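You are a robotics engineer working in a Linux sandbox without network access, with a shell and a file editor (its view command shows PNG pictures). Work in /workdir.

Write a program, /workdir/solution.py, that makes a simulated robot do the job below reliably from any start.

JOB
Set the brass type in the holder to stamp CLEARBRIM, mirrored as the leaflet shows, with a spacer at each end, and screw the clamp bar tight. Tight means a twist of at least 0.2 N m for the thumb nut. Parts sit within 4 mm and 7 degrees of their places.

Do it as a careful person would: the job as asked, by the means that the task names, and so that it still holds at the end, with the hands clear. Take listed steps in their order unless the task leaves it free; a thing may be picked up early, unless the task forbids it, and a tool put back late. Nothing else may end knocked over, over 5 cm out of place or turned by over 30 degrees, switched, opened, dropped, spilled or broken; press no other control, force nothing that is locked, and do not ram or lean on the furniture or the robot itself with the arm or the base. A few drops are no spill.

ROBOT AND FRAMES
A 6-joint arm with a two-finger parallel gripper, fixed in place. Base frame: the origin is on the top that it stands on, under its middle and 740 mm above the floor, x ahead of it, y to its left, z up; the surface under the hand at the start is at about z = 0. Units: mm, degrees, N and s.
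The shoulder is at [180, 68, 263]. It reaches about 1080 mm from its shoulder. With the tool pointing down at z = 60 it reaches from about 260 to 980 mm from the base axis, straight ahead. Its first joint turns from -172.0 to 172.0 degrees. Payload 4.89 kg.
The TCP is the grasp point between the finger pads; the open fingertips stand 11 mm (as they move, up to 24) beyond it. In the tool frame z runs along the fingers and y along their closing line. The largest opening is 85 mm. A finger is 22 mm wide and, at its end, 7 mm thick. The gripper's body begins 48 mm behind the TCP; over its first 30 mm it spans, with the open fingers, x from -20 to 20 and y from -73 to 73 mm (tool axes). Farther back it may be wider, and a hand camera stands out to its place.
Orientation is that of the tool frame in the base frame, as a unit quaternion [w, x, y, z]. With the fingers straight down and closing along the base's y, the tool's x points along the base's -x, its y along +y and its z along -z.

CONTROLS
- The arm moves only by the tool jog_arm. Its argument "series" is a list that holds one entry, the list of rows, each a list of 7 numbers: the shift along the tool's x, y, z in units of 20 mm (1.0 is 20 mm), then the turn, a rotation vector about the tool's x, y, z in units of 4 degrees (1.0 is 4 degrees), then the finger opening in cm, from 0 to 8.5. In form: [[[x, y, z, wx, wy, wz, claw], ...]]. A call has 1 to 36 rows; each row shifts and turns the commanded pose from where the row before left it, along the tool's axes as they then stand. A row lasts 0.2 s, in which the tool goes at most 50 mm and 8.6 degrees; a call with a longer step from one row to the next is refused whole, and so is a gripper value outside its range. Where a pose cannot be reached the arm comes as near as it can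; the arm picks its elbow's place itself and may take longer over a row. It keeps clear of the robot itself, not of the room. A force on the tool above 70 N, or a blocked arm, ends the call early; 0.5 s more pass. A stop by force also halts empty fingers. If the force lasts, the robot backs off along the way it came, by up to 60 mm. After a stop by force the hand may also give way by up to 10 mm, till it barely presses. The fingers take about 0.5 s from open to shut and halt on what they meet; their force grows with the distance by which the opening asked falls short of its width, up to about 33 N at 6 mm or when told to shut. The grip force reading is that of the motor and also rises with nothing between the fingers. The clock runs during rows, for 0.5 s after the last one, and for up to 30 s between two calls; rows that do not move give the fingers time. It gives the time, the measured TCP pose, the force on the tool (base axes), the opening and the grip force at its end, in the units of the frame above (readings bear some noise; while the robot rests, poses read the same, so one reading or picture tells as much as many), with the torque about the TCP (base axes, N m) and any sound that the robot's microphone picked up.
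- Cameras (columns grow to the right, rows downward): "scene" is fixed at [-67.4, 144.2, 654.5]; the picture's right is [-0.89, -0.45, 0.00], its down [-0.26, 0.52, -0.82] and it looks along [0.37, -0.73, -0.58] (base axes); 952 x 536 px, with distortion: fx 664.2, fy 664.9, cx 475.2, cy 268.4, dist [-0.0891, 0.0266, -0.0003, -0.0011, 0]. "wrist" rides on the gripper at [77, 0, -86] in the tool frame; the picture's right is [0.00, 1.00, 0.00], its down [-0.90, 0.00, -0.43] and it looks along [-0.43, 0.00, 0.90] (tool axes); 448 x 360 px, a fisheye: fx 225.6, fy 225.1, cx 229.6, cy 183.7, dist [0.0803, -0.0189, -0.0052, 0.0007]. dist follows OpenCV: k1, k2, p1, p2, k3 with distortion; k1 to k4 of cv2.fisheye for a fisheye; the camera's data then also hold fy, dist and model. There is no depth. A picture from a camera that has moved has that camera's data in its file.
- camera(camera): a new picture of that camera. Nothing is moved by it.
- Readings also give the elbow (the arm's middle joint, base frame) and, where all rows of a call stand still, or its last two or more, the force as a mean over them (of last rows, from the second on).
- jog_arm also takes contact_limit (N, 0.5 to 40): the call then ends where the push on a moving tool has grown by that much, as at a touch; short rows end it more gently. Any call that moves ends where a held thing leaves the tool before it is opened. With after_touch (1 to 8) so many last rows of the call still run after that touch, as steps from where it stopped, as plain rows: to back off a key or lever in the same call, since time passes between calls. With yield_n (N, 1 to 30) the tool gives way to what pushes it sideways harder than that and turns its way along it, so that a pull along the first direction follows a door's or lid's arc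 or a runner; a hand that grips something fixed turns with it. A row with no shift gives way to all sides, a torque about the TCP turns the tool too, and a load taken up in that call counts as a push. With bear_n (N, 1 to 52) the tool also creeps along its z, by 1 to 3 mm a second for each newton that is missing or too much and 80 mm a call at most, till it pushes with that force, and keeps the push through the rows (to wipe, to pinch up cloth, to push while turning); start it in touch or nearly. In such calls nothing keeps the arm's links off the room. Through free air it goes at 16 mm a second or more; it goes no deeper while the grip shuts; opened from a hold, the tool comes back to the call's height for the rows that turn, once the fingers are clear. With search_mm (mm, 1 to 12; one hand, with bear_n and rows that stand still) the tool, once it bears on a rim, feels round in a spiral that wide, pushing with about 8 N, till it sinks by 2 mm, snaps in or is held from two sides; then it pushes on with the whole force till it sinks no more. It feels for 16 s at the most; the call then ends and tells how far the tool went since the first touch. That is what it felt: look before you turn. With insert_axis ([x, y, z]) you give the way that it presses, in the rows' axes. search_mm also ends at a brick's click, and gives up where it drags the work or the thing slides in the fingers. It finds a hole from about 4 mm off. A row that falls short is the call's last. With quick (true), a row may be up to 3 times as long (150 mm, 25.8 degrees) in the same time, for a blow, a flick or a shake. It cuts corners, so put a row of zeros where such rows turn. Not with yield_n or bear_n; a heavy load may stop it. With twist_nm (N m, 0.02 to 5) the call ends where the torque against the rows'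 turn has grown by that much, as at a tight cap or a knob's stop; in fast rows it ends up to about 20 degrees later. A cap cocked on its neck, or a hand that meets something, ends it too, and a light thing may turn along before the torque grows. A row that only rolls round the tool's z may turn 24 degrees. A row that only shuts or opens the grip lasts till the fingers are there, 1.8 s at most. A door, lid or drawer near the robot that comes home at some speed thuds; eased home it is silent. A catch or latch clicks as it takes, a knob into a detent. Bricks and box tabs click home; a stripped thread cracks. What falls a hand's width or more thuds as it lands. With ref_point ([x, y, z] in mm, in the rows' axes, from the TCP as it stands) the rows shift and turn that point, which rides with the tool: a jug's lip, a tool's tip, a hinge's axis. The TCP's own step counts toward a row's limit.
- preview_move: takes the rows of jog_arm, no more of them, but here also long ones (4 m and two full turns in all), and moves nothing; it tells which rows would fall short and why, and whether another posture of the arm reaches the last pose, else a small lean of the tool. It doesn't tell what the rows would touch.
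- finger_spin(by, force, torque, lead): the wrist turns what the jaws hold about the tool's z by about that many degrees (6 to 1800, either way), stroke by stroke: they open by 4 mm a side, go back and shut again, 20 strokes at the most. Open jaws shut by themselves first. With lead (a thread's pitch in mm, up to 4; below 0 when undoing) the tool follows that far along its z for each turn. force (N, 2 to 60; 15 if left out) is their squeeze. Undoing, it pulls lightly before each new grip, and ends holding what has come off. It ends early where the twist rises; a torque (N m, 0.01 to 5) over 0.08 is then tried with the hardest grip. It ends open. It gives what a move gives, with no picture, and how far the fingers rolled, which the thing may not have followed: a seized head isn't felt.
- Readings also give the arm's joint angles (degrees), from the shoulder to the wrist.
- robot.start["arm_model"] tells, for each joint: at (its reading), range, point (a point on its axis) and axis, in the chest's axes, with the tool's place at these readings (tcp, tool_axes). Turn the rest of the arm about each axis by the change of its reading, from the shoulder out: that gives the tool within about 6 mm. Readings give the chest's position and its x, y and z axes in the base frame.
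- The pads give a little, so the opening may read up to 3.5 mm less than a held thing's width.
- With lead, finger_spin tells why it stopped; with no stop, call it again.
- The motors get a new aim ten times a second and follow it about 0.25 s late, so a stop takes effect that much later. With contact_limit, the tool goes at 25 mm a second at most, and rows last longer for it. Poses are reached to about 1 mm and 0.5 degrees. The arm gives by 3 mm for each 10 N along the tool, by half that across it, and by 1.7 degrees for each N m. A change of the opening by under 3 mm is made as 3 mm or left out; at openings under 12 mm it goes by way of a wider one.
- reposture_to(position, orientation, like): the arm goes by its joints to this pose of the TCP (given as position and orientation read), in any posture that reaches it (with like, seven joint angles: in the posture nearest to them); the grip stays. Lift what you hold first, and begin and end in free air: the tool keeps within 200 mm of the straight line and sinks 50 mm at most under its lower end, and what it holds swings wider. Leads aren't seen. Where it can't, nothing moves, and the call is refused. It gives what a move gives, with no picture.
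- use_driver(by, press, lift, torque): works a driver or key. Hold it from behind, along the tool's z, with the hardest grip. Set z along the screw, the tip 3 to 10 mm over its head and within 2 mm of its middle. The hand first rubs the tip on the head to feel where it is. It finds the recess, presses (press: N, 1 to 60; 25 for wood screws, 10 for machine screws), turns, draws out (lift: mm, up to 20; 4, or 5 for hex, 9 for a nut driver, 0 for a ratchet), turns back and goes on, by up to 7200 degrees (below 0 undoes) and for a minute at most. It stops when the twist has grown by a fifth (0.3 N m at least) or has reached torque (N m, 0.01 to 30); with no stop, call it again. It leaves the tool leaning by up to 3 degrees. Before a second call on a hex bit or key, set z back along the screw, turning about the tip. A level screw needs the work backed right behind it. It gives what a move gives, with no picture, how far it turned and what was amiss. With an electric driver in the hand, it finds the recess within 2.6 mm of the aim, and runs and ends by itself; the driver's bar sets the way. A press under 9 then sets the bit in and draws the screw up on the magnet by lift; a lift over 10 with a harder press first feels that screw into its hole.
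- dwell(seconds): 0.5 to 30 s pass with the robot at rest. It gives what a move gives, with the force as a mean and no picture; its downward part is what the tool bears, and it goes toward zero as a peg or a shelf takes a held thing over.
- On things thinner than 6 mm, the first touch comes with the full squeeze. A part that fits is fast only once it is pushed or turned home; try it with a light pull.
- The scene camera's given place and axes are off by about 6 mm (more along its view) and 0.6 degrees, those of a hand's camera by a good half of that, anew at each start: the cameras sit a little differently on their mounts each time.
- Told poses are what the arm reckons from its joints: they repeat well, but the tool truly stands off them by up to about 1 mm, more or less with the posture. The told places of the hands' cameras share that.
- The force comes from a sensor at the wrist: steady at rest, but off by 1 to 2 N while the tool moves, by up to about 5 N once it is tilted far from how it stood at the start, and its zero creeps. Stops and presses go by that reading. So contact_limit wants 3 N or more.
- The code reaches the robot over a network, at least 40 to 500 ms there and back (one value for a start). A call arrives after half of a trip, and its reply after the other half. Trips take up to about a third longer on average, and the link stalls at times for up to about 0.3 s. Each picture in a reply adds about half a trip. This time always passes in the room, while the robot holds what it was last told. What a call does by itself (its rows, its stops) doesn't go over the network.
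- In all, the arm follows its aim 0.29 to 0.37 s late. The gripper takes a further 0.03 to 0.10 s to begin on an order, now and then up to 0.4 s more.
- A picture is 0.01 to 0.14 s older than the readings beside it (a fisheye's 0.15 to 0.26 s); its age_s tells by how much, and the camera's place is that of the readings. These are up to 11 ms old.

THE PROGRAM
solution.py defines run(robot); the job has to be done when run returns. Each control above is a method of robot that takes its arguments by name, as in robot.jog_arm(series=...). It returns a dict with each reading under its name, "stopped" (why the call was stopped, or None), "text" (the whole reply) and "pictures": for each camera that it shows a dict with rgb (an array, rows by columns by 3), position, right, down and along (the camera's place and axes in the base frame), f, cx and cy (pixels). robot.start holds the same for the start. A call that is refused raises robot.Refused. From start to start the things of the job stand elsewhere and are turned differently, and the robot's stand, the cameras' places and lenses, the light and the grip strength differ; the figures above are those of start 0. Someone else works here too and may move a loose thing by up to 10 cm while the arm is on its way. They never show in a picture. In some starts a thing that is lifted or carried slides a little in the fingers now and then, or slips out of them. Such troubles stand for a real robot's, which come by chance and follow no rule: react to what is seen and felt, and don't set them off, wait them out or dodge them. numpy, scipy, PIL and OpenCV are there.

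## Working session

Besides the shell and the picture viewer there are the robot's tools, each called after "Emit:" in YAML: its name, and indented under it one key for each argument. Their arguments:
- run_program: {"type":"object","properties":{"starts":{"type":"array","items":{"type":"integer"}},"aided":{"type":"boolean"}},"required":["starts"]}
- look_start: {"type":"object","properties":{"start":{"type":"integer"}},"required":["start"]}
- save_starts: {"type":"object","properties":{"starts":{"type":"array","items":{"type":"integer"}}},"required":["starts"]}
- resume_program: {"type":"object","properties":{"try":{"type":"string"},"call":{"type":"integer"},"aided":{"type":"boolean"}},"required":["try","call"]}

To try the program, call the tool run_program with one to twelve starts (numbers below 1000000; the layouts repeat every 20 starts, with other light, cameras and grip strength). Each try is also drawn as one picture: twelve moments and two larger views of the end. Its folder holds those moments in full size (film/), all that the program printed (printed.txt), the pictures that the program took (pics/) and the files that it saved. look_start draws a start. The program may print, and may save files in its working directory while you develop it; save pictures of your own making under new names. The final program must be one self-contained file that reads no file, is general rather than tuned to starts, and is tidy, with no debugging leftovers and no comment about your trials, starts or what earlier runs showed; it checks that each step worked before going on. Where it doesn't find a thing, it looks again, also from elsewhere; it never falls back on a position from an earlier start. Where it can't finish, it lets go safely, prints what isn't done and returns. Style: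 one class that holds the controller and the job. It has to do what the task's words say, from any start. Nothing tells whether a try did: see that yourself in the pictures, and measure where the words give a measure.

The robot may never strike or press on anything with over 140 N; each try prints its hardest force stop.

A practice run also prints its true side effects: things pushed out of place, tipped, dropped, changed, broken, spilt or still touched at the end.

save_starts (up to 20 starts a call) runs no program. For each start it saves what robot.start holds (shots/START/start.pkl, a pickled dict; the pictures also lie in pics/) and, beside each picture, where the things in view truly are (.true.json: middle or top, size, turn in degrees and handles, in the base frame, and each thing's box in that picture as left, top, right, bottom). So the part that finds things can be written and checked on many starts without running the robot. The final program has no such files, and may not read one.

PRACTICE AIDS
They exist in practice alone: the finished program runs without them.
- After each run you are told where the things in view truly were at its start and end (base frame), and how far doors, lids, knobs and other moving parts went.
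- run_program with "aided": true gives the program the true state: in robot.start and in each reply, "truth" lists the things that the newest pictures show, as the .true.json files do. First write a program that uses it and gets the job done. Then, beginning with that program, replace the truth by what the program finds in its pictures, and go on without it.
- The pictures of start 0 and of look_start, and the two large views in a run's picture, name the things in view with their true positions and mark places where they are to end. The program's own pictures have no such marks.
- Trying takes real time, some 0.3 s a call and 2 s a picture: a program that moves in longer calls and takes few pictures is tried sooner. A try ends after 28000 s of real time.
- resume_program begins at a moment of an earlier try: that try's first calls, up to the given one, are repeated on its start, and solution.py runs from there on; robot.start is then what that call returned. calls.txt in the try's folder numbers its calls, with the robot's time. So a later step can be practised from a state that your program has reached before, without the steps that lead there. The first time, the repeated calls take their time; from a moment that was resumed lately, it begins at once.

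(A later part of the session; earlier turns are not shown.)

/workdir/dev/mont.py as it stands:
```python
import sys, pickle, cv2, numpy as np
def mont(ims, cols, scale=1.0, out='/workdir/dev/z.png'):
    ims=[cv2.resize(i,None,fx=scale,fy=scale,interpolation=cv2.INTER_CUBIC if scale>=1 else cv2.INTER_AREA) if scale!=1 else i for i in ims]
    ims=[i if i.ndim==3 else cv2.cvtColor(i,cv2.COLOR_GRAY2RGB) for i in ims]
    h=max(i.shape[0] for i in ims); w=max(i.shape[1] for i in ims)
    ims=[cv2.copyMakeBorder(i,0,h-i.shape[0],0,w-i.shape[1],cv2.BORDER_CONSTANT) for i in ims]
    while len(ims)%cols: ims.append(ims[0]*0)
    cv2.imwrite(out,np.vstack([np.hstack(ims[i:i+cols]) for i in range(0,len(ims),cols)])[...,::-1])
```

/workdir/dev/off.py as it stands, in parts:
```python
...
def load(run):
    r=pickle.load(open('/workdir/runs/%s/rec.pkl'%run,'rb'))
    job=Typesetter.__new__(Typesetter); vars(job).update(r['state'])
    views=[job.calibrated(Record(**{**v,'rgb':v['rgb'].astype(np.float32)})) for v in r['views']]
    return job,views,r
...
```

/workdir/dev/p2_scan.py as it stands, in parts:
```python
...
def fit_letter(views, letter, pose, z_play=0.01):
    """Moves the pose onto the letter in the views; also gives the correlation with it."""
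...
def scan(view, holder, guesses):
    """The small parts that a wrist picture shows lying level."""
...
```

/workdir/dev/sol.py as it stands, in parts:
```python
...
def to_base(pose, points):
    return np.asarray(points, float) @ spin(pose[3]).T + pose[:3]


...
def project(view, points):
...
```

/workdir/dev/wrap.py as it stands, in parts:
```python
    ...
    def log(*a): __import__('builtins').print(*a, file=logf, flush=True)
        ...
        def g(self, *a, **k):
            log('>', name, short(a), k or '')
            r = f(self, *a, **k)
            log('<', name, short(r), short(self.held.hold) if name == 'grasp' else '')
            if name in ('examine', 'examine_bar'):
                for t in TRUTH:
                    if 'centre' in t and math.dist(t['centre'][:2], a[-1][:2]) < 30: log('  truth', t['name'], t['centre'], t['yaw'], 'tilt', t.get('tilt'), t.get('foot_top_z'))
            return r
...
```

Emit:
run_program:
  starts: [153,154,145,146,144,140,147]
  aided: true

```text
start 153: the program ran to its end; ended at 1457 s after 901 calls; force stops 0; side effects: none; picture: runs/040_start153/film.png
truly, at the start (base frame, mm): end spacer middle [817.0, -368.0, 10.0], turned -46.0 degrees; letter c type middle [270.0, -312.0, 12.0], turned -80.0 degrees; letter l type middle [705.0, -267.0, 12.0], turned 12.0 degrees; letter e type middle [747.0, -334.0, 12.0], turned 7.0 degrees; letter a type middle [583.0, -453.0, 12.0], turned 8.0 degrees; letter r type middle [322.0, -152.0, 12.0], turned -5.0 degrees; letter b type middle [547.0, -210.0, 12.0], turned 98.0 degrees; letter r type middle [231.0, -205.0, 12.0], turned -52.0 degrees; letter i type middle [701.0, -177.0, 12.0], turned 76.0 degrees; letter m type middle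 [511.0, -155.0, 12.0], turned 100.0 degrees; end spacer middle [162.0, -327.0, 10.0], turned 170.0 degrees; clamp bar middle [370.0, -59.0, 6.0], turned 159.0 degrees; thumb nut middle [317.0, -391.0, 7.0], turned -4.0 degrees; thumb nut middle [476.0, -395.0, 7.0], turned 70.0 degrees; proof card middle [270.0, -509.0, 72.0], turned -180.0 degrees; letter t type middle [275.0, -245.0, 12.0], turned -180.0 degrees
truly, at the end (base frame, mm): end spacer middle [817.0, -368.0, 10.0], turned -46.0 degrees; letter c type middle [430.0, -290.0, 30.0], turned -180.0 degrees; letter l type middle [447.0, -290.0, 30.0], turned -180.0 degrees; letter e type middle [462.0, -290.0, 30.0], turned -180.0 degrees; letter a type middle [480.0, -290.0, 30.0], turned -180.0 degrees; letter r type middle [499.0, -290.0, 30.0], turned -180.0 degrees; letter b type middle [516.0, -290.0, 30.0], turned -180.0 degrees; letter r type middle [350.0, -182.0, 12.0], turned -100.0 degrees; letter i type middle [701.0, -177.0, 12.0], turned 76.0 degrees; letter m type middle [511.0, -155.0, 12.0], turned 100.0 degrees; end spacer middle [413.0, -290.0, 28.0], turned 0.0 degrees; clamp bar middle [370.0, -59.0, 6.0], turned 159.0 degrees; thumb nut middle [317.0, -391.0, 7.0], turned -4.0 degrees; thumb nut middle [476.0, -395.0, 7.0], turned 70.0 degrees; letter p type middle [587.0, -185.0, 12.0], turned 176.0 degrees; letter t type middle [275.0, -245.0, 12.0], turned -180.0 degrees
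Mishap: the R was not picked up
    if len(calls) > globals().get('MAXCALLS', 1500): raise TimeoutError('call budget')
                                                     ^^^^^^^^^^^^^^^^^^^^^^^^^^^^^^^^^
TimeoutError: call budget

start 154: the program ran to its end; ended at 1533 s after 901 calls; force stops 1, the hardest at 70 N; side effects: none; picture: runs/040_start154/film.png
truly, at the start (base frame, mm): end spacer middle [708.0, -287.0, 10.0], turned -46.0 degrees; letter c type middle [438.0, -296.0, 12.0], turned 39.0 degrees; letter l type middle [736.0, -219.0, 12.0], turned -134.0 degrees; letter e type middle [790.0, -170.0, 12.0], turned 133.0 degrees; letter a type middle [766.0, -342.0, 12.0], turned 16.0 degrees; letter r type middle [382.0, -173.0, 12.0], turned 164.0 degrees; letter b type middle [575.0, -173.0, 12.0], turned 31.0 degrees; letter r type middle [263.0, -161.0, 12.0], turned -23.0 degrees; letter i type middle [699.0, -142.0, 12.0], turned 50.0 degrees; letter m type middle [519.0, -131.0, 12.0], turned -157.0 degrees; end spacer middle [202.0, -184.0, 10.0], turned -150.0 degrees; clamp bar middle [576.0, 7.0, 6.0], turned -37.0 degrees; thumb nut middle [348.0, -59.0, 7.0], turned -106.0 degrees; thumb nut middle [767.0, -90.0, 7.0], turned -64.0 degrees; letter p type middle [637.0, -135.0, 12.0], turned 176.0 degrees; letter t type middle [325.0, -195.0, 12.0], turned -180.0 degrees
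truly, at the end (base frame, mm): end spacer middle [463.0, -240.0, 28.0], turned 0.0 degrees; letter c type middle [480.0, -240.0, 30.0], turned -180.0 degrees; letter l type middle [497.0, -240.0, 30.0], turned -180.0 degrees; letter e type middle [512.0, -240.0, 30.0], turned -180.0 degrees; letter a type middle [530.0, -240.0, 30.0], turned -180.0 degrees; letter r type middle [548.0, -240.0, 30.0], turned -180.0 degrees; letter b type middle [566.0, -240.0, 30.0], turned -180.0 degrees; letter r type middle [583.0, -240.0, 30.0], turned -180.0 degrees; letter i type middle [597.0, -240.0, 30.0], turned 0.0 degrees; letter m type middle [615.0, -240.0, 30.0], turned -180.0 degrees; end spacer middle [634.0, -240.0, 28.0], turned -180.0 degrees; clamp bar middle [550.0, -216.0, 20.0], turned 0.0 degrees; thumb nut middle [421.0, -216.0, 32.0], turned -42.0 degrees; thumb nut middle [767.0, -90.0, 7.0], turned -64.0 degrees; letter t type middle [325.0, -195.0, 12.0], turned -180.0 degrees; letter p type middle [637.0, -135.0, 12.0], turned 176.0 degrees
Mishap: the fingers did not get round the spacer
    if len(calls) > globals().get('MAXCALLS', 1500): raise TimeoutError('call budget')
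                                                     ^^^^^^^^^^^^^^^^^^^^^^^^^^^^^^^^^
TimeoutError: call budget

start 145: the program ran to its end; ended at 1178 s after 563 calls; force stops 0; side effects: none; picture: runs/040_start145/film.png
truly, at the start (base frame, mm): end spacer middle [760.0, -327.0, 10.0], turned 177.0 degrees; letter c type middle [457.0, -90.0, 12.0], turned -107.0 degrees; letter l type middle [779.0, -61.0, 12.0], turned 159.0 degrees; letter e type middle [836.0, -227.0, 12.0], turned -13.0 degrees; letter a type middle [845.0, -324.0, 12.0], turned -58.0 degrees; letter r type middle [506.0, -139.0, 12.0], turned -169.0 degrees; letter b type middle [624.0, -159.0, 12.0], turned -166.0 degrees; letter r type middle [422.0, -175.0, 12.0], turned 154.0 degrees; letter i type middle [738.0, -163.0, 12.0], turned 5.0 degrees; letter m type middle [569.0, -176.0, 12.0], turned -173.0 degrees; end spacer middle [348.0, -113.0, 10.0], turned -155.0 degrees; clamp bar middle [595.0, 25.0, 6.0], turned 130.0 degrees; thumb nut middle [374.0, -274.0, 7.0], turned -80.0 degrees; thumb nut middle [900.0, -186.0, 7.0], turned 40.0 degrees
truly, at the end (base frame, mm): end spacer middle [684.0, -240.0, 28.0], turned 0.0 degrees; letter c type middle [530.0, -240.0, 30.0], turned -180.0 degrees; letter l type middle [547.0, -240.0, 30.0], turned -180.0 degrees; letter e type middle [562.0, -240.0, 30.0], turned -180.0 degrees; letter a type middle [580.0, -240.0, 30.0], turned -180.0 degrees; letter r type middle [599.0, -240.0, 30.0], turned -180.0 degrees; letter b type middle [616.0, -240.0, 30.0], turned -180.0 degrees; letter r type middle [633.0, -240.0, 30.0], turned -180.0 degrees; letter i type middle [647.0, -240.0, 30.0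], turned 0.0 degrees; letter m type middle [665.0, -240.0, 30.0], turned -180.0 degrees; end spacer middle [513.0, -240.0, 28.0], turned 0.0 degrees; clamp bar middle [600.0, -216.0, 20.0], turned 0.0 degrees; thumb nut middle [471.0, -216.0, 32.0], turned -156.0 degrees; thumb nut middle [729.0, -216.0, 32.0], turned 176.0 degrees; letter p type middle [687.0, -135.0, 12.0], turned 176.0 degrees; leaflet middle [766.0, -485.0, 133.0], turned 177.0 degrees
CLEARBRIM is set and clamped.

start 146: the program ran to its end; ended at 1691 s after 861 calls; force stops 0; side effects: none; picture: runs/040_start146/film.png
truly, at the start (base frame, mm): end spacer middle [544.0, -749.0, 10.0], turned 68.0 degrees; letter c type middle [191.0, -385.0, 12.0], turned -80.0 degrees; letter l type middle [423.0, -761.0, 12.0], turned -16.0 degrees; letter e type middle [284.0, -800.0, 12.0], turned -93.0 degrees; letter a type middle [389.0, -888.0, 12.0], turned -98.0 degrees; letter r type middle [281.0, -473.0, 12.0], turned 131.0 degrees; letter b type middle [371.0, -531.0, 12.0], turned -92.0 degrees; letter r type middle [149.0, -320.0, 12.0], turned 54.0 degrees; letter i type middle [453.0, -701.0, 12.0], turned -83.0 degrees; letter m type middle [304.0, -518.0, 12.0], turned -57.0 degrees; end spacer middle [72.0, -347.0, 10.0], turned -49.0 degrees; clamp bar middle [397.0, -415.0, 6.0], turned -26.0 degrees; thumb nut middle [259.0, -749.0, 7.0], turned -19.0 degrees; thumb nut middle [436.0, -603.0, 7.0], turned -11.0 degrees; letter p type middle [390.0, -581.0, 12.0], turned 131.0 degrees
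truly, at the end (base frame, mm): end spacer middle [314.0, -654.0, 28.0], turned 135.0 degrees; letter c type middle [205.0, -545.0, 30.0], turned 135.0 degrees; letter l type middle [217.0, -556.0, 30.0], turned 135.0 degrees; letter e type middle [228.0, -567.0, 30.0], turned 135.0 degrees; letter a type middle [240.0, -580.0, 30.0], turned 135.0 degrees; letter r type middle [253.0, -593.0, 30.0], turned 135.0 degrees; letter b type middle [265.0, -605.0, 30.0], turned 135.0 degrees; letter r type middle [277.0, -617.0, 30.0], turned 135.0 degrees; letter i type middle [288.0, -628.0, 30.0], turned -45.0 degrees; letter m type middle [300.0, -640.0, 30.0], turned 135.0 degrees; end spacer middle [193.0, -533.0, 28.0], turned -45.0 degrees; clamp bar middle [272.0, -577.0, 20.0], turned 135.0 degrees; thumb nut middle [181.0, -486.0, 32.0], turned 54.0 degrees; thumb nut middle [363.0, -668.0, 32.0], turned 81.0 degrees; letter p type middle [390.0, -581.0, 12.0], turned 131.0 degrees; leaflet middle [190.0, -907.0, 133.0], turned 133.0 degrees
Mishap: the L slipped in the fingers
CLEARBRIM is set and clamped.

start 144: the program ran to its end; ended at 1754 s after 867 calls; force stops 0; side effects: none; picture: runs/040_start144/film.png
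truly, at the start (base frame, mm): end spacer middle [217.0, 822.0, 10.0], turned -84.0 degrees; letter c type middle [33.0, 413.0, 12.0], turned -68.0 degrees; letter l type middle [60.0, 791.0, 12.0], turned 63.0 degrees; letter e type middle [55.0, 845.0, 12.0], turned -155.0 degrees; letter a type middle [244.0, 866.0, 12.0], turned -117.0 degrees; letter r type middle [74.0, 509.0, 12.0], turned -144.0 degrees; letter b type middle [27.0, 557.0, 12.0], turned -92.0 degrees; letter r type middle [187.0, 437.0, 12.0], turned 94.0 degrees; letter i type middle [116.0, 799.0, 12.0], turned 62.0 degrees; letter m type middle [24.0, 502.0, 12.0], turned -91.0 degrees; end spacer middle [169.0, 340.0, 10.0], turned 167.0 degrees; clamp bar middle [-36.0, 544.0, 6.0], turned -98.0 degrees; thumb nut middle [277.0, 582.0, 7.0], turned -47.0 degrees; thumb nut middle [-5.0, 812.0, 7.0], turned 91.0 degrees; proof card middle [359.0, 370.0, 72.0], turned -90.0 degrees; foil roll middle [425.0, 100.0, 40.0], turned -90.0 degrees
truly, at the end (base frame, mm): end spacer middle [140.0, 684.0, 28.0], turned -90.0 degrees; letter c type middle [140.0, 530.0, 30.0], turned -90.0 degrees; letter l type middle [140.0, 547.0, 30.0], turned -90.0 degrees; letter e type middle [140.0, 562.0, 30.0], turned -90.0 degrees; letter a type middle [140.0, 580.0, 30.0], turned -90.0 degrees; letter r type middle [140.0, 599.0, 30.0], turned -90.0 degrees; letter b type middle [140.0, 616.0, 30.0], turned -90.0 degrees; letter r type middle [140.0, 633.0, 30.0], turned -90.0 degrees; letter i type middle [141.0, 647.0, 30.0], turned 90.0 degrees; letter m type middle [141.0, 665.0, 30.0], turned -90.0 degrees; end spacer middle [140.0, 513.0, 28.0], turned 90.0 degrees; clamp bar middle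 [116.0, 600.0, 20.0], turned -90.0 degrees; thumb nut middle [116.0, 471.0, 32.0], turned -32.0 degrees; thumb nut middle [116.0, 729.0, 32.0], turned -172.0 degrees; letter p type middle [35.0, 687.0, 12.0], turned -94.0 degrees; letter t type middle [95.0, 375.0, 12.0], turned -90.0 degrees
Mishap: the nut slipped in the fingers
CLEARBRIM is set and clamped.

start 140: the program ran to its end; ended at 1802 s after 862 calls; force stops 0; side effects: none; picture: runs/040_start140/film.png
truly, at the start (base frame, mm): end spacer middle [331.0, -318.0, 10.0], turned -61.0 degrees; letter c type middle [159.0, -766.0, 12.0], turned -169.0 degrees; letter l type middle [124.0, -412.0, 12.0], turned 54.0 degrees; letter e type middle [238.0, -400.0, 12.0], turned 73.0 degrees; letter a type middle [316.0, -453.0, 12.0], turned -104.0 degrees; letter r type middle [123.0, -676.0, 12.0], turned -77.0 degrees; letter b type middle [126.0, -577.0, 12.0], turned -30.0 degrees; letter r type middle [162.0, -877.0, 12.0], turned -149.0 degrees; letter i type middle [150.0, -481.0, 12.0], turned -74.0 degrees; letter m type middle [159.0, -631.0, 12.0], turned -93.0 degrees; end spacer middle [253.0, -792.0, 10.0], turned -39.0 degrees; clamp bar middle [54.0, -659.0, 6.0], turned -98.0 degrees; thumb nut middle [306.0, -877.0, 7.0], turned 108.0 degrees; thumb nut middle [305.0, -271.0, 7.0], turned 20.0 degrees; letter p type middle [135.0, -513.0, 12.0], turned -94.0 degrees; leaflet middle [522.0, -421.0, 133.0], turned -98.0 degrees
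truly, at the end (base frame, mm): end spacer middle [240.0, -516.0, 28.0], turned -90.0 degrees; letter c type middle [240.0, -670.0, 30.0], turned -90.0 degrees; letter l type middle [240.0, -653.0, 30.0], turned -90.0 degrees; letter e type middle [240.0, -638.0, 30.0], turned -90.0 degrees; letter a type middle [240.0, -620.0, 30.0], turned -90.0 degrees; letter r type middle [240.0, -601.0, 30.0], turned -90.0 degrees; letter b type middle [240.0, -584.0, 30.0], turned -90.0 degrees; letter r type middle [240.0, -567.0, 30.0], turned -90.0 degrees; letter i type middle [240.0, -553.0, 30.0], turned -90.0 degrees; letter m type middle [240.0, -535.0, 30.0], turned -90.0 degrees; end spacer middle [240.0, -687.0, 28.0], turned 90.0 degrees; clamp bar middle [216.0, -600.0, 20.0], turned -90.0 degrees; thumb nut middle [216.0, -729.0, 32.0], turned -10.0 degrees; thumb nut middle [216.0, -471.0, 32.0], turned -8.0 degrees; letter p type middle [135.0, -513.0, 12.0], turned -94.0 degrees; letter t type middle [195.0, -825.0, 12.0], turned -90.0 degrees
Mishap: the spacer did not reach the slot's floor
Mishap: the spacer slid in the fingers
Mishap: the C did not reach the slot's floor
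Mishap: the L slipped in the fingers
Mishap: the L did not reach the slot's floor
CLEARBRIM is set and clamped.

start 147: the program ran to its end; ended at 1305 s after 865 calls; force stops 0; side effects: none; picture: runs/040_start147/film.png
truly, at the start (base frame, mm): end spacer middle [289.0, -242.0, 10.0], turned -169.0 degrees; letter c type middle [183.0, -670.0, 12.0], turned -23.0 degrees; letter l type middle [258.0, -343.0, 12.0], turned 24.0 degrees; letter e type middle [282.0, -293.0, 12.0], turned -5.0 degrees; letter a type middle [369.0, -399.0, 12.0], turned -177.0 degrees; letter r type middle [356.0, -496.0, 12.0], turned -134.0 degrees; letter b type middle [218.0, -607.0, 12.0], turned 179.0 degrees; letter r type middle [368.0, -704.0, 12.0], turned -82.0 degrees; letter i type middle [178.0, -420.0, 12.0], turned 98.0 degrees; letter m type middle [206.0, -543.0, 12.0], turned -63.0 degrees; end spacer middle [417.0, -823.0, 10.0], turned -166.0 degrees; clamp bar middle [88.0, -556.0, 6.0], turned -72.0 degrees; thumb nut middle [203.0, -830.0, 7.0], turned -3.0 degrees; thumb nut middle [154.0, -233.0, 7.0], turned -83.0 degrees; leaflet middle [525.0, -374.0, 133.0], turned -86.0 degrees; letter p type middle [185.0, -463.0, 12.0], turned -94.0 degrees
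truly, at the end (base frame, mm): end spacer middle [290.0, -466.0, 28.0], turned -90.0 degrees; letter c type middle [290.0, -620.0, 30.0], turned -90.0 degrees; letter l type middle [290.0, -603.0, 30.0], turned -90.0 degrees; letter e type middle [290.0, -588.0, 30.0], turned -90.0 degrees; letter a type middle [290.0, -570.0, 30.0], turned -90.0 degrees; letter r type middle [290.0, -551.0, 30.0], turned -90.0 degrees; letter b type middle [290.0, -534.0, 30.0], turned -90.0 degrees; letter r type middle [290.0, -517.0, 30.0], turned -90.0 degrees; letter i type middle [290.0, -503.0, 30.0], turned 90.0 degrees; letter m type middle [290.0, -485.0, 30.0], turned -90.0 degrees; end spacer middle [290.0, -637.0, 28.0], turned 90.0 degrees; clamp bar middle [266.0, -550.0, 20.0], turned -90.0 degrees; thumb nut middle [266.0, -679.0, 32.0], turned -114.0 degrees; thumb nut middle [266.0, -421.0, 32.0], turned -49.0 degrees; letter p type middle [185.0, -463.0, 12.0], turned -94.0 degrees; leaflet middle [525.0, -374.0, 133.0], turned -86.0 degrees
CLEARBRIM is set and clamped.
```

```bash
cd /workdir/dev; L=../runs/040_start153/log.txt; n=$(grep -n "^> set_piece \[<R" $L | sed -n 2p | cut -d: -f1); sed -n "$n,\$p" $L | grep -v -E "view [0-9]+$|preview every|^< lose|^> lose" | cut -c1-170 | head -90
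```

```text
> set_piece [<R [ 533.21 -290.18   18.4   180.12]>] 
> take [<R [ 533.21 -290.18   18.4   180.12]>] 
> find [R [ 533.21 -290.18   18.4   180.12]] 
< find <R [ 230.94 -204.2     0.6   307.9 ] 0.96> 
> choose_grip [<R [ 230.94 -204.2     0.6   307.9 ] 0.96> [ 533.21 -290.18   18.4   180.12]] 
   #323 preview would fall short: row 5, 6 (row 5: the arm would meet the ro
   #324 preview would fall short: row 7, 8 (row 7: the arm would meet the ro
< choose_grip None 
> retrieve [] 
> hunt [R [ 230.94 -204.2     0.6 ]] 
   #325 jog_arm t=537 [518.4, -290.3, 79.1] F [0.2, -0.3, -0.6] Tz -0.03 gap 40.4  
   #327 jog_arm t=538 [518.5, -290.5, 154.5] F [0.5, 0.1, -0.4] Tz 0.0 gap 40.4  
   #328 jog_arm t=542 [231.1, -250.0, 154.8] F [0.9, 0.0, -0.2] Tz -0.02 gap 40.4  
> candidates [V R] 
< candidates [[ 231.22 -204.57   12.1 ]] 
> examine [R [ 231.22 -204.57   12.1 ]] 
> views_round [[ 231.22 -204.57   12.1 ] 66] 
   #331 jog_arm t=546 [126.6, -270.2, 91.0] F [0.4, -0.1, -0.5] Tz 0.02 gap 40.4  
   #334 jog_arm t=549 [336.4, -271.2, 89.5] F [0.6, -0.3, -0.1] Tz 0.0 gap 40.4  
   #337 jog_arm t=551 [204.0, -326.3, 90.0] F [0.8, -0.2, -0.3] Tz -0.01 gap 40.4  
   #340 jog_arm t=553 [352.9, -176.9, 89.4] F [0.5, -0.3, -0.4] Tz -0.02 gap 40.4  
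   #343 jog_arm t=556 [297.8, -309.9, 89.7] F [0.6, -0.1, -0.6] Tz -0.01 gap 40.4  
   #345 preview would fall short: row 3 (row 3: the arm would meet the robot
   #347 jog_arm t=558 [352.4, -231.0, 89.4] F [0.1, -0.6, -0.7] Tz -0.01 gap 40.4  
   #349 preview would fall short: row 2, 3 (row 2: the arm would meet the ro
   #350 preview would fall short: row 5, 6, 7, 8 (row 5: the arm would meet 
   #352 jog_arm t=564 [258.2, -325.9, 89.6] F [0.8, 0.3, -0.3] Tz 0.0 gap 40.4  
   #354 preview would fall short: row 2, 3, 4 (row 2: the arm would meet the
   #356 jog_arm t=567 [165.1, -309.8, 89.8] F [0.9, -0.4, -0.3] Tz -0.03 gap 40.4  
< views_round [V V V V V V V V] 
< examine <R [ 231.23 -204.37   12.28] up [0. 0. 1.]> 
  truth letter r type [231.0, -205.0, 12.0] -52.0 tilt 0 [0.0, 23.0]
< hunt <R [ 231.23 -204.37   12.28] up [0. 0. 1.]> 
> choose_roll [<R [ 231.23 -204.37   12.28] up [0. 0. 1.]>] 
   #358 preview would fall short: row 8 (row 8: the arm would meet the robot
   #359 preview would fall short: row 5 (row 5: the arm would meet the robot
   #360 preview would fall short: row 4 (row 4: the arm would meet the robot
   #361 preview would fall short: row 11 (row 11: the arm would meet the rob
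   #362 preview would fall short: row 5, 6, 7, 8 (row 5: the arm would meet 
< choose_roll <R [ 230.01 -202.79    6.28] 127.79 15 15.00 33 [2.  0.  5.5] -6.34> 
> lift [<R [ 231.23 -204.37   12.28] up [0. 0. 1.]> <R [ 230.01 -202.79    6.28] 127.79 15 15.00 33 [2.  0.  5.5] -6.34>] 
   #364 jog_arm t=585 [164.5, -310.0, 98.5] F [0.4, -0.5, -0.9] Tz -0.02 gap 40.4  
   #365 jog_arm t=589 [233.7, -208.3, 98.1] F [0.3, -0.8, -0.3] Tz -0.01 gap 40.4  
   #366 jog_arm t=590 [233.8, -208.2, 98.0] F [0.4, -0.7, -0.4] Tz 0.0 gap 33.1  
   #367 jog_arm{'contact_limit': 5} t=596 [233.9, -208.4, 28.6] F [0.4, 0.0, 0.0] Tz 0.02 gap 33.1  
   #368 jog_arm t=597 [233.9, -208.4, 28.7] F [0.6, -0.3, -0.2] Tz 0.02 gap 21.2  
   #369 jog_arm t=598 [233.7, -208.4, 34.5] F [0.3, -0.3, -1.7] Tz 0.0 gap 21.2  
   #370 jog_arm t=600 [234.1, -208.4, 97.8] F [0.4, -0.2, -1.5] Tz -0.02 gap 21.2  
< lift None 
> put_aside [] 
> carry [[ 350.19 -180.95    0.6    79.97] 69.50] 
   #372 jog_arm t=602 [350.1, -185.4, 98.1] F [-0.2, -0.4, -1.1] Tz 0.0 gap 21.2  
< carry 6.10 
> touch_down [6.10 8] 
   #373 jog_arm{'contact_limit': 5} t=607 [349.5, -186.3, 30.9] F [0.0, -0.4, -0.5] Tz -0.01 gap 21.2  
   #374 jog_arm{'contact_limit': 3} t=610 [349.4, -186.1, 28.8] F [0.0, -0.4, 0.6] Tz 0.0 gap 21.2 stopped in row 8: the force on the tool changed by as much as was aske 
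   #375 jog_arm{'contact_limit': 3} t=611 [349.5, -186.1, 28.8] F [0.0, -0.4, 0.3] Tz 0.0 gap 21.2 stopped in row 3: the force on the tool changed by as much as was aske 
< touch_down -0.50 
> release [] 
   #376 jog_arm t=612 [349.5, -186.1, 28.8] F [0.0, -0.2, 0.1] Tz 0.0 gap 27.2  
   #377 jog_arm t=614 [349.2, -186.1, 78.4] F [0.1, -0.2, -0.6] Tz 0.0 gap 27.2  
   #378 jog_arm t=615 [349.2, -186.1, 78.3] F [0.4, -0.1, -0.8] Tz 0.0 gap 40.4  
< release None 
< put_aside None 
> hunt [R [ 350.19 -180.95    0.6 ]] 
   #379 jog_arm t=616 [349.2, -186.1, 78.3] F [0.2, 0.0, -0.6] Tz -0.01 gap 40.4  
   #381 jog_arm t=617 [349.8, -187.0, 153.3] F [-0.2, -0.1, -0.8] Tz -0.04 gap 40.4  
   #382 jog_arm t=619 [350.8, -227.8, 154.7] F [0.2, 0.0, -0.3] Tz 0.0 gap 40.4  
> candidates [V R] 
< candidates [[ 350.22 -182.08   12.1 ]] 
> examine [R [ 350.22 -182.08   12.1 ]] 
> views_round [[ 350.22 -182.08   12.1 ] 66] 
   #385 jog_arm t=624 [245.2, -249.2, 89.5] F [0.7, -0.2, 0.0] Tz 0.0 gap 40.4  
   #388 jog_arm t=626 [455.4, -248.4, 89.2] F [0.3, 0.0, -0.1] Tz 0.0 gap 40.4  
   #391 jog_arm t=628 [322.6, -303.4, 89.3] F [0.8, -0.1, -0.1] Tz -0.02 gap 40.4  
   #394 jog_arm t=630 [471.5, -155.1, 88.8] F [0.1, -0.4, -0.2] Tz -0.02 gap 40.4  
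   #397 jog_arm t=633 [417.2, -287.7, 89.8] F [0.3, 0.1, -0.3] Tz 0.0 gap 40.4  
   #400 jog_arm t=635 [417.0, -76.9, 89.7] F [0.5, -0.5, 0.0] Tz -0.01 gap 40.4  
   #403 jog_arm t=637 [471.7, -209.1, 89.6] F [0.2, -0.2, -0.2] Tz -0.01 gap 40.4  
   #406 jog_arm t=640 [322.9, -60.6, 89.1] F [0.9, -0.4, -0.7] Tz 0.01 gap 40.4  
< views_round [V V V V V V V V] 
< examine <R [ 350.49 -181.4    12.39] up [0. 0. 1.]> 
  truth letter r type [350.0, -182.0, 12.0] -100.0 tilt 0 [0.0, 23.0]
< hunt <R [ 350.49 -181.4    12.39] up [0. 0. 1.]> 
< retrieve None 
> find [R [ 230.94 -204.2     0.6   307.9 ]] 
< find <R [ 350.71 -181.48    0.6   -99.27] 0.96> 
> choose_grip [<R [ 350.71 -181.48    0.6   -99.27] 0.96> [ 533.21 -290.18   18.4   180.12]] 
< choose_grip <R [ 350.71 -181.48    0.6   -99.27] 0 [ 351.27 -178.03   12.1 ] 6.22> 
   #409 jog_arm t=661 [323.2, -60.9, 89.1] F [1.0, -0.4, -0.6] Tz 0.01 gap 40.4  
```

```bash
cd /workdir/dev; L=../runs/040_start154/log.txt; n=$(grep -n "passed its limit" $L | head -1 | cut -d: -f1); sed -n "$((n-12)),$((n+6))p" $L | cut -c1-260; echo; n=$(grep -n "did not get round" $L | head -1 | cut -d: -f1);  sed -n "1,${n}p" $L | grep -v -E "view [0-9]+$|preview every|^< lose|^> lose" | tail -42 | cut -c1-200
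```

```text
   #879 jog_arm t=1464 [421.1, -216.8, 89.3] F [0.1, -0.3, -1.2] Tz 0.01 gap 36.0  
   #880 jog_arm t=1465 [421.1, -216.9, 89.3] F [0.1, -0.1, -1.3] Tz 0.01 gap 14.0  
> touch_down [45.50 8.70] 
   #881 jog_arm{'contact_limit': 5} t=1467 [421.3, -216.8, 72.6] F [-0.1, -0.4, -0.5] Tz 0.0 gap 14.0  
   #882 jog_arm{'contact_limit': 3} t=1472 [421.4, -216.9, 64.1] F [0.5, -0.6, -0.1] Tz -0.01 gap 14.0 stopped in row 20: the force on the tool changed by as much as was ask {'stopped in row 20': "the force on the tool changed by as much as was asked; the comm
   #883 jog_arm{'contact_limit': 3} t=1473 [421.0, -216.7, 64.1] F [0.3, -1.0, -0.5] Tz 0.01 gap 14.0 stopped in row 3: the force on the tool changed by as much as was aske {'stopped in row 3': "the force on the tool changed by as much as was asked; the comman
< touch_down -5.40 
   #884 jog_arm t=1474 [421.1, -216.6, 68.1] F [0.2, -0.7, -1.5] Tz 0.01 gap 14.0  
   #885 jog_arm t=1475 [421.1, -216.7, 68.1] F [0.4, -0.7, -1.4] Tz 0.01 gap 38.2  
   #886 jog_arm{'contact_limit': 5} t=1477 [421.8, -216.6, 56.0] F [0.3, -0.7, -0.7] Tz 0.01 gap 38.2  
< nut_height 0.80 
> twist [900.00 0.25 1.00] 
   #887 finger_spin{'by': 900.0, 'force': 15, 'torque': 0.25, 'lead': 1.0} t=1478 [421.7, -216.1, 55.5] F [0.3, -0.1, -0.4] Tz -0.01 gap 24.1 the force on the tool passed its limit at 70 N (the readings are from  {'stops so far': '1, the hardest at 70 N', 'fin
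   #888 jog_arm t=1479 [421.8, -216.2, 55.5] F [0.4, -0.9, -0.7] Tz 0.01 gap 36.4  {'stops so far': '1, the hardest at 70 N'}
< twist False 
> nut_height [<nut [ 421.02 -216.41   26.3   180.17]>] 
   #889 jog_arm t=1480 [420.9, -215.7, 89.3] F [0.2, -0.3, -1.4] Tz 0.0 gap 36.4  {'stops so far': '1, the hardest at 70 N'}
   #890 jog_arm t=1481 [421.0, -216.8, 89.4] F [0.5, -0.5, -1.3] Tz 0.0 gap 36.4  {'stops so far': '1, the hardest at 70 N'}
   #891 jog_arm t=1482 [421.0, -216.7, 89.4] F [0.7, -0.3, -1.1] Tz 0.0 gap 14.4  {'stops so far': '1, the hardest at 70 N'}

> retrieve [] 
> hunt [spacer [ 707.54 -287.22    0.3 ]] 
   #67 jog_arm t=132 [646.6, -75.8, 173.8] F [-0.5, -0.8, 0.1] Tz 0.0 gap 40.3  
   #69 jog_arm t=134 [707.5, -261.4, 153.6] F [-0.2, -0.3, -1.2] Tz 0.01 gap 40.3  
   #70 jog_arm t=135 [707.7, -328.2, 154.4] F [0.0, -0.3, -0.7] Tz 0.0 gap 40.3  
> candidates [V spacer] 
< candidates [[ 202.4  -184.32    9.8 ] [ 707.6  -287.68    9.8 ] [ 706.47 -288.49   10.8 ]] 
> examine [spacer [ 707.6  -287.68    9.8 ]] 
> views_round [[ 707.6  -287.68    9.8 ] 66] 
   #73 jog_arm t=142 [707.3, -260.0, 90.1] F [0.3, -0.3, -0.3] Tz 0.0 gap 40.3  
   #74 jog_arm t=144 [602.4, -260.7, 90.4] F [0.2, -0.6, -0.5] Tz -0.01 gap 40.3  
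   #75 jog_arm t=145 [602.9, -354.3, 89.7] F [0.1, 0.1, -1.1] Tz -0.01 gap 40.3  
   #78 jog_arm t=146 [602.2, -260.9, 90.2] F [0.1, -1.2, -0.9] Tz 0.0 gap 40.3  
   #79 jog_arm t=148 [759.9, -260.2, 89.7] F [-0.4, -0.1, -0.9] Tz -0.01 gap 40.3  
   #80 jog_arm t=150 [812.4, -354.8, 89.9] F [-0.2, -0.2, -0.5] Tz -0.01 gap 40.3  
   #83 jog_arm t=151 [760.2, -260.4, 89.7] F [0.1, -0.2, -0.3] Tz 0.0 gap 40.3  
   #84 jog_arm t=153 [680.8, -260.0, 89.7] F [0.0, -0.6, -0.4] Tz -0.01 gap 40.3  
   #85 jog_arm t=155 [680.7, -409.7, 89.6] F [0.3, -0.4, -0.5] Tz 0.01 gap 40.3  
   #88 jog_arm t=157 [680.6, -260.0, 89.8] F [0.4, -0.7, -0.7] Tz -0.01 gap 40.3  
   #89 jog_arm t=158 [829.2, -260.1, 89.7] F [-0.2, -0.7, -0.7] Tz -0.01 gap 40.3  
   #92 jog_arm t=160 [760.0, -261.2, 89.9] F [0.3, -0.2, -0.5] Tz 0.0 gap 40.3  
   #93 jog_arm t=162 [774.6, -392.9, 89.8] F [0.0, -0.3, -0.4] Tz 0.0 gap 40.3  
   #96 jog_arm t=164 [760.2, -260.4, 89.7] F [-0.2, -0.5, -0.7] Tz 0.01 gap 40.3  
   #97 jog_arm t=165 [774.6, -182.4, 89.8] F [-0.2, -0.4, -0.9] Tz -0.02 gap 40.3  
   #100 jog_arm t=167 [760.1, -260.4, 89.3] F [0.2, 0.1, -0.4] Tz 0.01 gap 40.3  
   #101 jog_arm t=168 [829.2, -314.4, 89.5] F [-0.6, -0.1, -1.0] Tz -0.01 gap 40.3  
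   #104 jog_arm t=170 [760.5, -260.3, 89.4] F [0.0, 0.2, -0.8] Tz -0.01 gap 40.3  
   #105 jog_arm t=172 [679.9, -165.9, 90.4] F [0.3, -0.6, -0.7] Tz 0.0 gap 40.3  
< views_round [V V V V V V V V] 
< examine <spacer [ 708.3  -287.37    9.56] up [0. 0. 1.]> 
  truth end spacer [708.0, -287.0, 10.0] -46.0 tilt 0 [0.0, 19.0]
< hunt <spacer [ 708.3  -287.37    9.56] up [0. 0. 1.]> 
> choose_roll [<spacer [ 708.3  -287.37    9.56] up [0. 0. 1.]>] 
< choose_roll <spacer [ 713.83 -293.16    5.2 ] -46.35 0 0.00 33 [8.   0.   5.14] -5.87> 
> lift [<spacer [ 708.3  -287.37    9.56] up [0. 0. 1.]> <spacer [ 713.83 -293.16    5.2 ] -46.35 0 0.00 33 [8.   0.   5.14] -5.87>] 
   #108 jog_arm t=197 [679.9, -166.1, 98.8] F [-0.2, -0.2, -0.8] Tz -0.01 gap 40.3  
   #109 jog_arm t=200 [713.7, -260.9, 99.0] F [0.1, -0.1, -0.7] Tz -0.01 gap 40.3  
   #110 jog_arm t=201 [713.5, -292.5, 98.5] F [-0.1, -0.2, -0.9] Tz -0.01 gap 40.3  
   #111 jog_arm t=202 [713.5, -292.6, 98.5] F [0.0, -0.2, -0.9] Tz -0.01 gap 33.1  
   #112 jog_arm{'contact_limit': 5} t=208 [714.4, -293.0, 37.0] F [-0.1, -0.6, 0.3] Tz 0.01 gap 33.1 stopped in row 24: the force on the tool changed by as much as was ask {'stopped in row 24': "the f
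   #113 jog_arm{'contact_limit': 3} t=210 [714.3, -293.0, 37.0] F [-0.6, -0.7, -0.3] Tz 0.01 gap 33.1 stopped in row 5: the force on the tool changed by as much as was aske {'stopped in row 5': "the f
!! Mishap: the fingers did not get round the spacer
```

```bash
cd /workdir/dev; L=../runs/040_start153/log.txt; n=$(grep -n "^   #409 " $L | cut -d: -f1); sed -n "$n,\$p" $L | grep -v -E "preview every|^< lose|^> lose" | cut -c1-170 | head -24; cat off.py; sed -n '/^def scan/,/^def /p' p2_scan.py; sed -n '/^def fit_thing/,/^def /p;/^def fit_letter/,/^def /p' p1_head.py p2_scan.py
```

```text
   #409 jog_arm t=661 [323.2, -60.9, 89.1] F [1.0, -0.4, -0.6] Tz 0.01 gap 40.4  
   #410 jog_arm t=663 [351.4, -178.6, 78.8] F [0.6, 0.0, -0.1] Tz -0.02 gap 40.4  
> look_at [<R [ 350.71 -181.48    0.6   -99.27] 0.96>] 
   #411 view 81
< look_at None 
> find [R [ 350.71 -181.48    0.6   -99.27]] 
> retrieve [] 
> hunt [R [ 350.71 -181.48    0.6 ]] 
   #412 jog_arm t=668 [351.4, -178.4, 78.8] F [0.7, 0.0, -0.2] Tz -0.02 gap 40.4  
   #414 jog_arm t=669 [351.4, -178.5, 154.6] F [0.5, -0.2, -0.5] Tz 0.0 gap 40.4  
   #415 jog_arm t=674 [351.3, -228.6, 154.4] F [0.6, 0.1, -0.1] Tz -0.01 gap 40.4  
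   #416 view 82
> candidates [V R] 
< candidates [[ 350.54 -181.81   12.1 ]] 
> examine [R [ 350.54 -181.81   12.1 ]] 
> views_round [[ 350.54 -181.81   12.1 ] 66] 
   #418 jog_arm t=679 [246.4, -248.6, 90.5] F [0.9, -0.2, -0.4] Tz -0.03 gap 40.4  
   #419 view 83
   #421 jog_arm t=681 [455.8, -248.6, 90.1] F [0.5, -0.4, 0.1] Tz -0.02 gap 40.4  
   #422 view 84
   #424 jog_arm t=683 [324.4, -303.5, 90.1] F [1.0, 0.1, -0.3] Tz -0.02 gap 40.4  
   #425 view 85
   #427 jog_arm t=686 [472.0, -154.9, 90.1] F [0.5, -0.3, -0.1] Tz 0.01 gap 40.4  
   #428 view 86
import sys,pickle,json,glob,importlib.util,numpy as np
sys.path.insert(0,'/workdir/dev')
np.set_printoptions(suppress=True,precision=2,linewidth=220)
import sol
from sol import *
from mont import mont
def load(run):
    r=pickle.load(open('/workdir/runs/%s/rec.pkl'%run,'rb'))
    job=Typesetter.__new__(Typesetter); vars(job).update(r['state'])
    views=[job.calibrated(Record(**{**v,'rgb':v['rgb'].astype(np.float32)})) for v in r['views']]
    return job,views,r
def truth(start):
    out={}
    for cam in ('scene','wrist'):
        for t in json.load(open('/workdir/shots/%d/pics/000_%s.true.json'%(start%20,cam)))['things']:
            n=t['name']; k={'end spacer':'spacer','thumb nut':'nut','clamp bar':'bar'}.get(n, n[7].upper() if n.startswith('letter') else None)
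            if k and 'centre' in t: out[(k,tuple(t['centre']))]=Record(kind=k,pose=np.array([*t['centre'][:2],0,t['yaw']]))
    return list(out.values())
def recal(run):
    job,views,r=load(run)
    raw=[Record(**{**v,'rgb':v['rgb'].astype(np.float32)}) for v in r['views']]
    job.mount=np.zeros(6); job.holder=job.holder+[4,-4,0,0.7]
    sc=job.fit_mount(raw[2:8])
    return job,[job.calibrated(v) for v in raw],sc
def scan(view, holder, guesses):
    """The small parts that a wrist picture shows lying level."""
    height = view.origin[2] - 22
    frame = np.array([*view.origin[:2], 22, yaw_of(view.tool)])
    points = to_base(frame, grid(0.62 * height, height, SCAN_STEP) - [0.2 * height, 0, 0])
    inner = cv2.erode(in_sight(view, points).astype(np.uint8), np.ones((11, 11)), borderValue=0) > 0
    found, things = [], []
    for at, kind, yaw in guesses(*tones(view, points)):
        for foot in (0.0, PLATE_TOP, SLOT_FLOOR, WALL_TOP):
            below = view.origin[2] - holder[2] - foot - SIZE[kind][2]
            top = view.origin + (points[at] - view.origin) * below / height
            if inner[at] and foot in supports(holder, top) and to_local(holder, top)[1] < 240:
                guess = np.array([*top[:2], holder[2] + foot, frame[3] + yaw])
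                if kind in STROKES and not is_brass(view, kind, guess):
                    continue
                guess = align([view], OUTLINE[kind], guess, 7) if kind == "nut" else guess
                pose, score = fit_thing([view], kind, guess)
                under = to_local(holder, to_base(pose, grid(SIZE[kind][0] / 2 - 2.5, 8, 1)))
                if (math.dist(pose[:2], guess[:2]) < 3 and holder_top(under).max() < foot + 1
                        and looks_like(view, kind, pose, score)):
                    rank = score + (kind in STROKES) - 0.001 * foot * (foot != SLOT_FLOOR)
                    found.append((rank, points[at], Record(kind=kind, pose=pose, score=score)))
    found.sort(key=lambda entry: -entry[0])
    while found:
        _, place, thing = found[0]
        things.append(thing)
        found = [entry for entry in found if math.dist(entry[1], place) > 11]
    return things


def is_bench(view, points):
def fit_letter(views, letter, pose, z_play=0.01):
    """Moves the pose onto the letter in the views; also gives the correlation with it."""
    face = grid(TYPE_WIDTH[letter] / 2 - 1.3, 9.2, 0.65, 23).reshape(-1, 3)
    pose = np.array(pose, float)
    samples = []
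    for view in views:
        seen = face[in_sight(view, to_base(pose, face))]
        if len(seen) < 0.6 * len(face):
            return pose, 0.0
        blur = 0.55 * np.linalg.norm(view.origin - pose[:3]) / view.focal[0]
        samples.append((view, view.rgb.mean(2, dtype=float), seen, standard(ink(letter, seen, blur))))

    def errors(step):
        misses = []
        for view, grey, seen, wanted in samples:
            pixels = project(view, to_base(pose + step, seen))
            misses.append(standard(map_coordinates(grey, pixels.T[::-1], order=1, mode="nearest")) - wanted)
        return np.concatenate([*misses, [0.08 * step[2] / z_play]])

    result = least_squares(errors, np.zeros(4), x_scale=[1, 1, 1, 5], max_nfev=25, xtol=1e-3, ftol=1e-4)
    return pose + result.x, 1 - np.sum(result.fun[:-1] ** 2) / (2 * len(views))


def fit_thing(views, kind, pose, z_play=0.01):
def fit_thing(views, kind, pose, z_play=0.01):
    if kind in STROKES:
        return fit_letter(views, kind, pose, z_play)
    return fit_outline(views, OUTLINE[kind], pose, z_play=z_play)


def peaks_of(score, least, spacing):
```

```bash
cd /workdir/dev; cat > t26.py <<'EOF'
from off import *
job,views,r=load('040_start153')
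v=views[81]
pose=np.array([350.71,-181.48,0.6,-99.27])
print(fit_letter([v],'R',pose), project(v,to_base(pose,[[0,0,23]])), [ (t.kind,t.pose,round(t.score,2)) for t in scan(v,job.holder,upright_guesses)])
u,w=project(v,to_base(pose,[[0,0,23]]))[0].astype(int)
im=v.rgb.astype(np.uint8)
crop=cv2.resize(im[w-45:w+45,u-45:u+45],(360,360),interpolation=cv2.INTER_CUBIC)
cv2.imwrite('z.png',np.hstack([im,crop])[:,:,::-1])
EOF
python3 t26.py; sed -n '/^def looks_like/,/^def /p;/^def is_brass/,/^def /p' p2_scan.py
```

```text
(array([ 350.38, -181.15,    0.6 ,  -99.45]), np.float64(0.6281781992067259)) [[230.96 191.52]] [('L', array([ 448.18, -290.05,   18.4 ,  179.91]), np.float64(0.96)), ('T', array([ 274.66, -245.13,    0.6 ,  179.98]), np.float64(0.96)), ('C', array([ 431.56, -289.63,   18.4 ,  178.93]), np.float64(0.95)), ('spacer', array([ 414.07, -290.07,   18.4 ,    0.21]), np.float64(1.0))]
def is_brass(view, letter, pose):
    """Whether a type at this pose would have a brass rim, a bright letter and no bench showing in its face."""
    face = grid(TYPE_WIDTH[letter] / 2 - 2.5, 8, 1, 23)
    light, red, _ = tones(view, to_base(pose, face))
    rim = np.array(rectangle(TYPE_WIDTH[letter] / 2, 10.5, 21, 10, 10))[:, :3]
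    _, rim_red, rim_blue = tones(view, to_base(pose, rim))
    bright = light[ink(letter, face, 0.3) > 0.8].mean() > -0.2
    return bright and np.percentile(red, 15) > 0.1 and np.mean(rim_red - rim_blue) > 0.15


def looks_like(view, kind, pose, score):
def looks_like(view, kind, pose, score):
    """Whether a fit is good and lies on something of that kind's colour."""
    if kind in STROKES:
        return score > (0.94 if kind == "L" else 0.88) and is_brass(view, kind, pose)
    ring = np.array(circle(0, 0, SIZE[kind][2], 8 if kind == "nut" else 5.5, 24))[:, :3]
    light, red, blue = tones(view, to_base(pose, ring))
    grey = red.mean() > 0.1 and blue.mean() > 0.1 and light.std() < 0.12
    return grey and (score > 0.55 and light.mean() < 0.1 if kind == "nut" else score > 0.75 and light.mean() > -0.2)


def scan(view, holder, guesses):
```

View /workdir/dev/z.png

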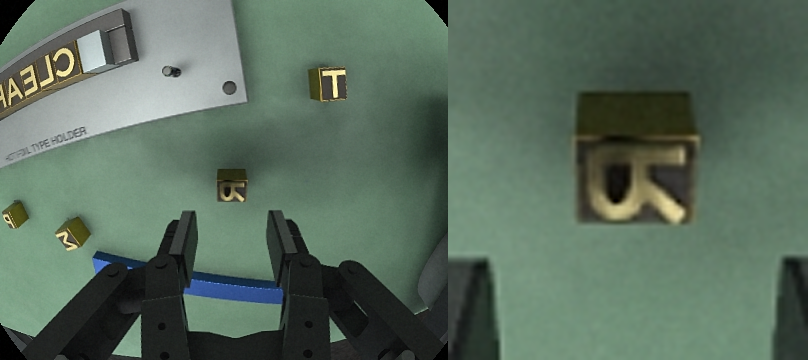

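```bash
cd /workdir/dev; cat > t27.py <<'EOF'
from off import *
import re,os
from multiprocessing import Pool
def one(run):
    try: job,views,r=load(run)
    except Exception as e: return []
    lines=open('/workdir/runs/%s/log.txt'%run).read().split('\n'); out=[]; rng=np.random.default_rng(0)
    for i,l in enumerate(lines):
        m=re.match(r'> look_at \[<([A-Z]) \[([^\]]*)\]',l)
        if not m: continue
        m2=re.search(r'view (\d+)',lines[i+1])
        if not m2: continue
        k=m.group(1); pose=np.array(m.group(2).split(),float); v=views[int(m2.group(1))]
        p,s=fit_letter([v],k,pose)
        out.append(('pos',run,k,s,math.dist(p[:2],pose[:2]),abs(p[3]-pose[3]),int(m2.group(1))))
        for j in range(6):
            d=rng.uniform(5,60); a=rng.uniform(0,6.28); g=pose+[d*math.cos(a),d*math.sin(a),0,rng.uniform(-30,30)*(j%2)]
            p,s=fit_letter([v],k,g)
            out.append(('neg',run,k,s,math.dist(p[:2],g[:2]),abs(p[3]-g[3]),d))
    return out
runs=[r for r in sorted(os.listdir('/workdir/runs')) if r[:3] in('028','030','032','034','040') and os.path.exists('/workdir/runs/%s/rec.pkl'%r)]
with Pool(4) as p: res=sum(p.map(one,runs),[])
pos=[x for x in res if x[0]=='pos']; neg=[x for x in res if x[0]=='neg']
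print(len(runs),len(pos),len(neg))
seen=set()
for x in sorted(pos,key=lambda x:x[3]):
    if (x[1],x[2]) not in seen and len(seen)<22: seen.add((x[1],x[2])); print(x[1:3],'%.2f d%.1f a%.1f'%x[3:6],x[6])
for th in (0.3,0.4,0.45,0.5,0.55,0.6,0.7):
    print(th,[sum(1 for x in neg if x[3]>th and x[4]<d and x[5]<a and x[6]>11) for d,a in ((5,999),(3,8),(2,5))],[sum(1 for x in neg if x[3]>th and x[4]<d and x[5]<a and x[6]<=11) for d,a in ((5,999),(3,8),(2,5))])
EOF
nproc; timeout 560 python3 t27.py
```

```text
2
37 364 2184
('034_start136', 'C') 0.17 d0.2 a1.1 58
('030_start101', 'A') 0.25 d2.1 a8.1 37
('040_start153', 'R') 0.50 d0.5 a0.5 192
('030_start101', 'L') 0.65 d1.8 a4.9 27
('030_start117', 'L') 0.74 d0.5 a2.3 27
('030_start117', 'C') 0.74 d0.2 a1.3 22
('030_start118', 'M') 0.77 d0.6 a0.3 92
('040_start154', 'R') 0.77 d0.8 a0.9 115
('030_start117', 'M') 0.78 d0.5 a1.3 81
('032_start113', 'R') 0.79 d0.7 a0.2 96
('040_start147', 'B') 0.79 d0.3 a0.8 47
('040_start146', 'R') 0.80 d0.5 a1.9 106
('030_start118', 'R') 0.80 d0.5 a1.2 82
('040_start146', 'I') 0.81 d0.8 a0.2 111
('040_start153', 'B') 0.83 d1.4 a0.4 58
('030_start105', 'C') 0.83 d0.5 a1.5 34
('034_start126', 'A') 0.83 d0.8 a1.3 81
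('034_start138', 'M') 0.84 d0.6 a0.3 95
('040_start154', 'E') 0.84 d0.3 a0.4 77
('040_start147', 'C') 0.84 d0.5 a3.9 22
('040_start145', 'C') 0.85 d1.9 a0.3 22
('030_start106', 'R') 0.85 d0.0 a1.2 85
0.3 [333, 82, 46] [103, 24, 7]
0.4 [148, 32, 20] [68, 18, 5]
0.45 [111, 28, 19] [52, 17, 5]
0.5 [94, 23, 16] [39, 13, 3]
0.55 [78, 19, 14] [29, 10, 2]
0.6 [62, 14, 11] [17, 5, 0]
0.7 [29, 8, 6] [7, 1, 0]
```

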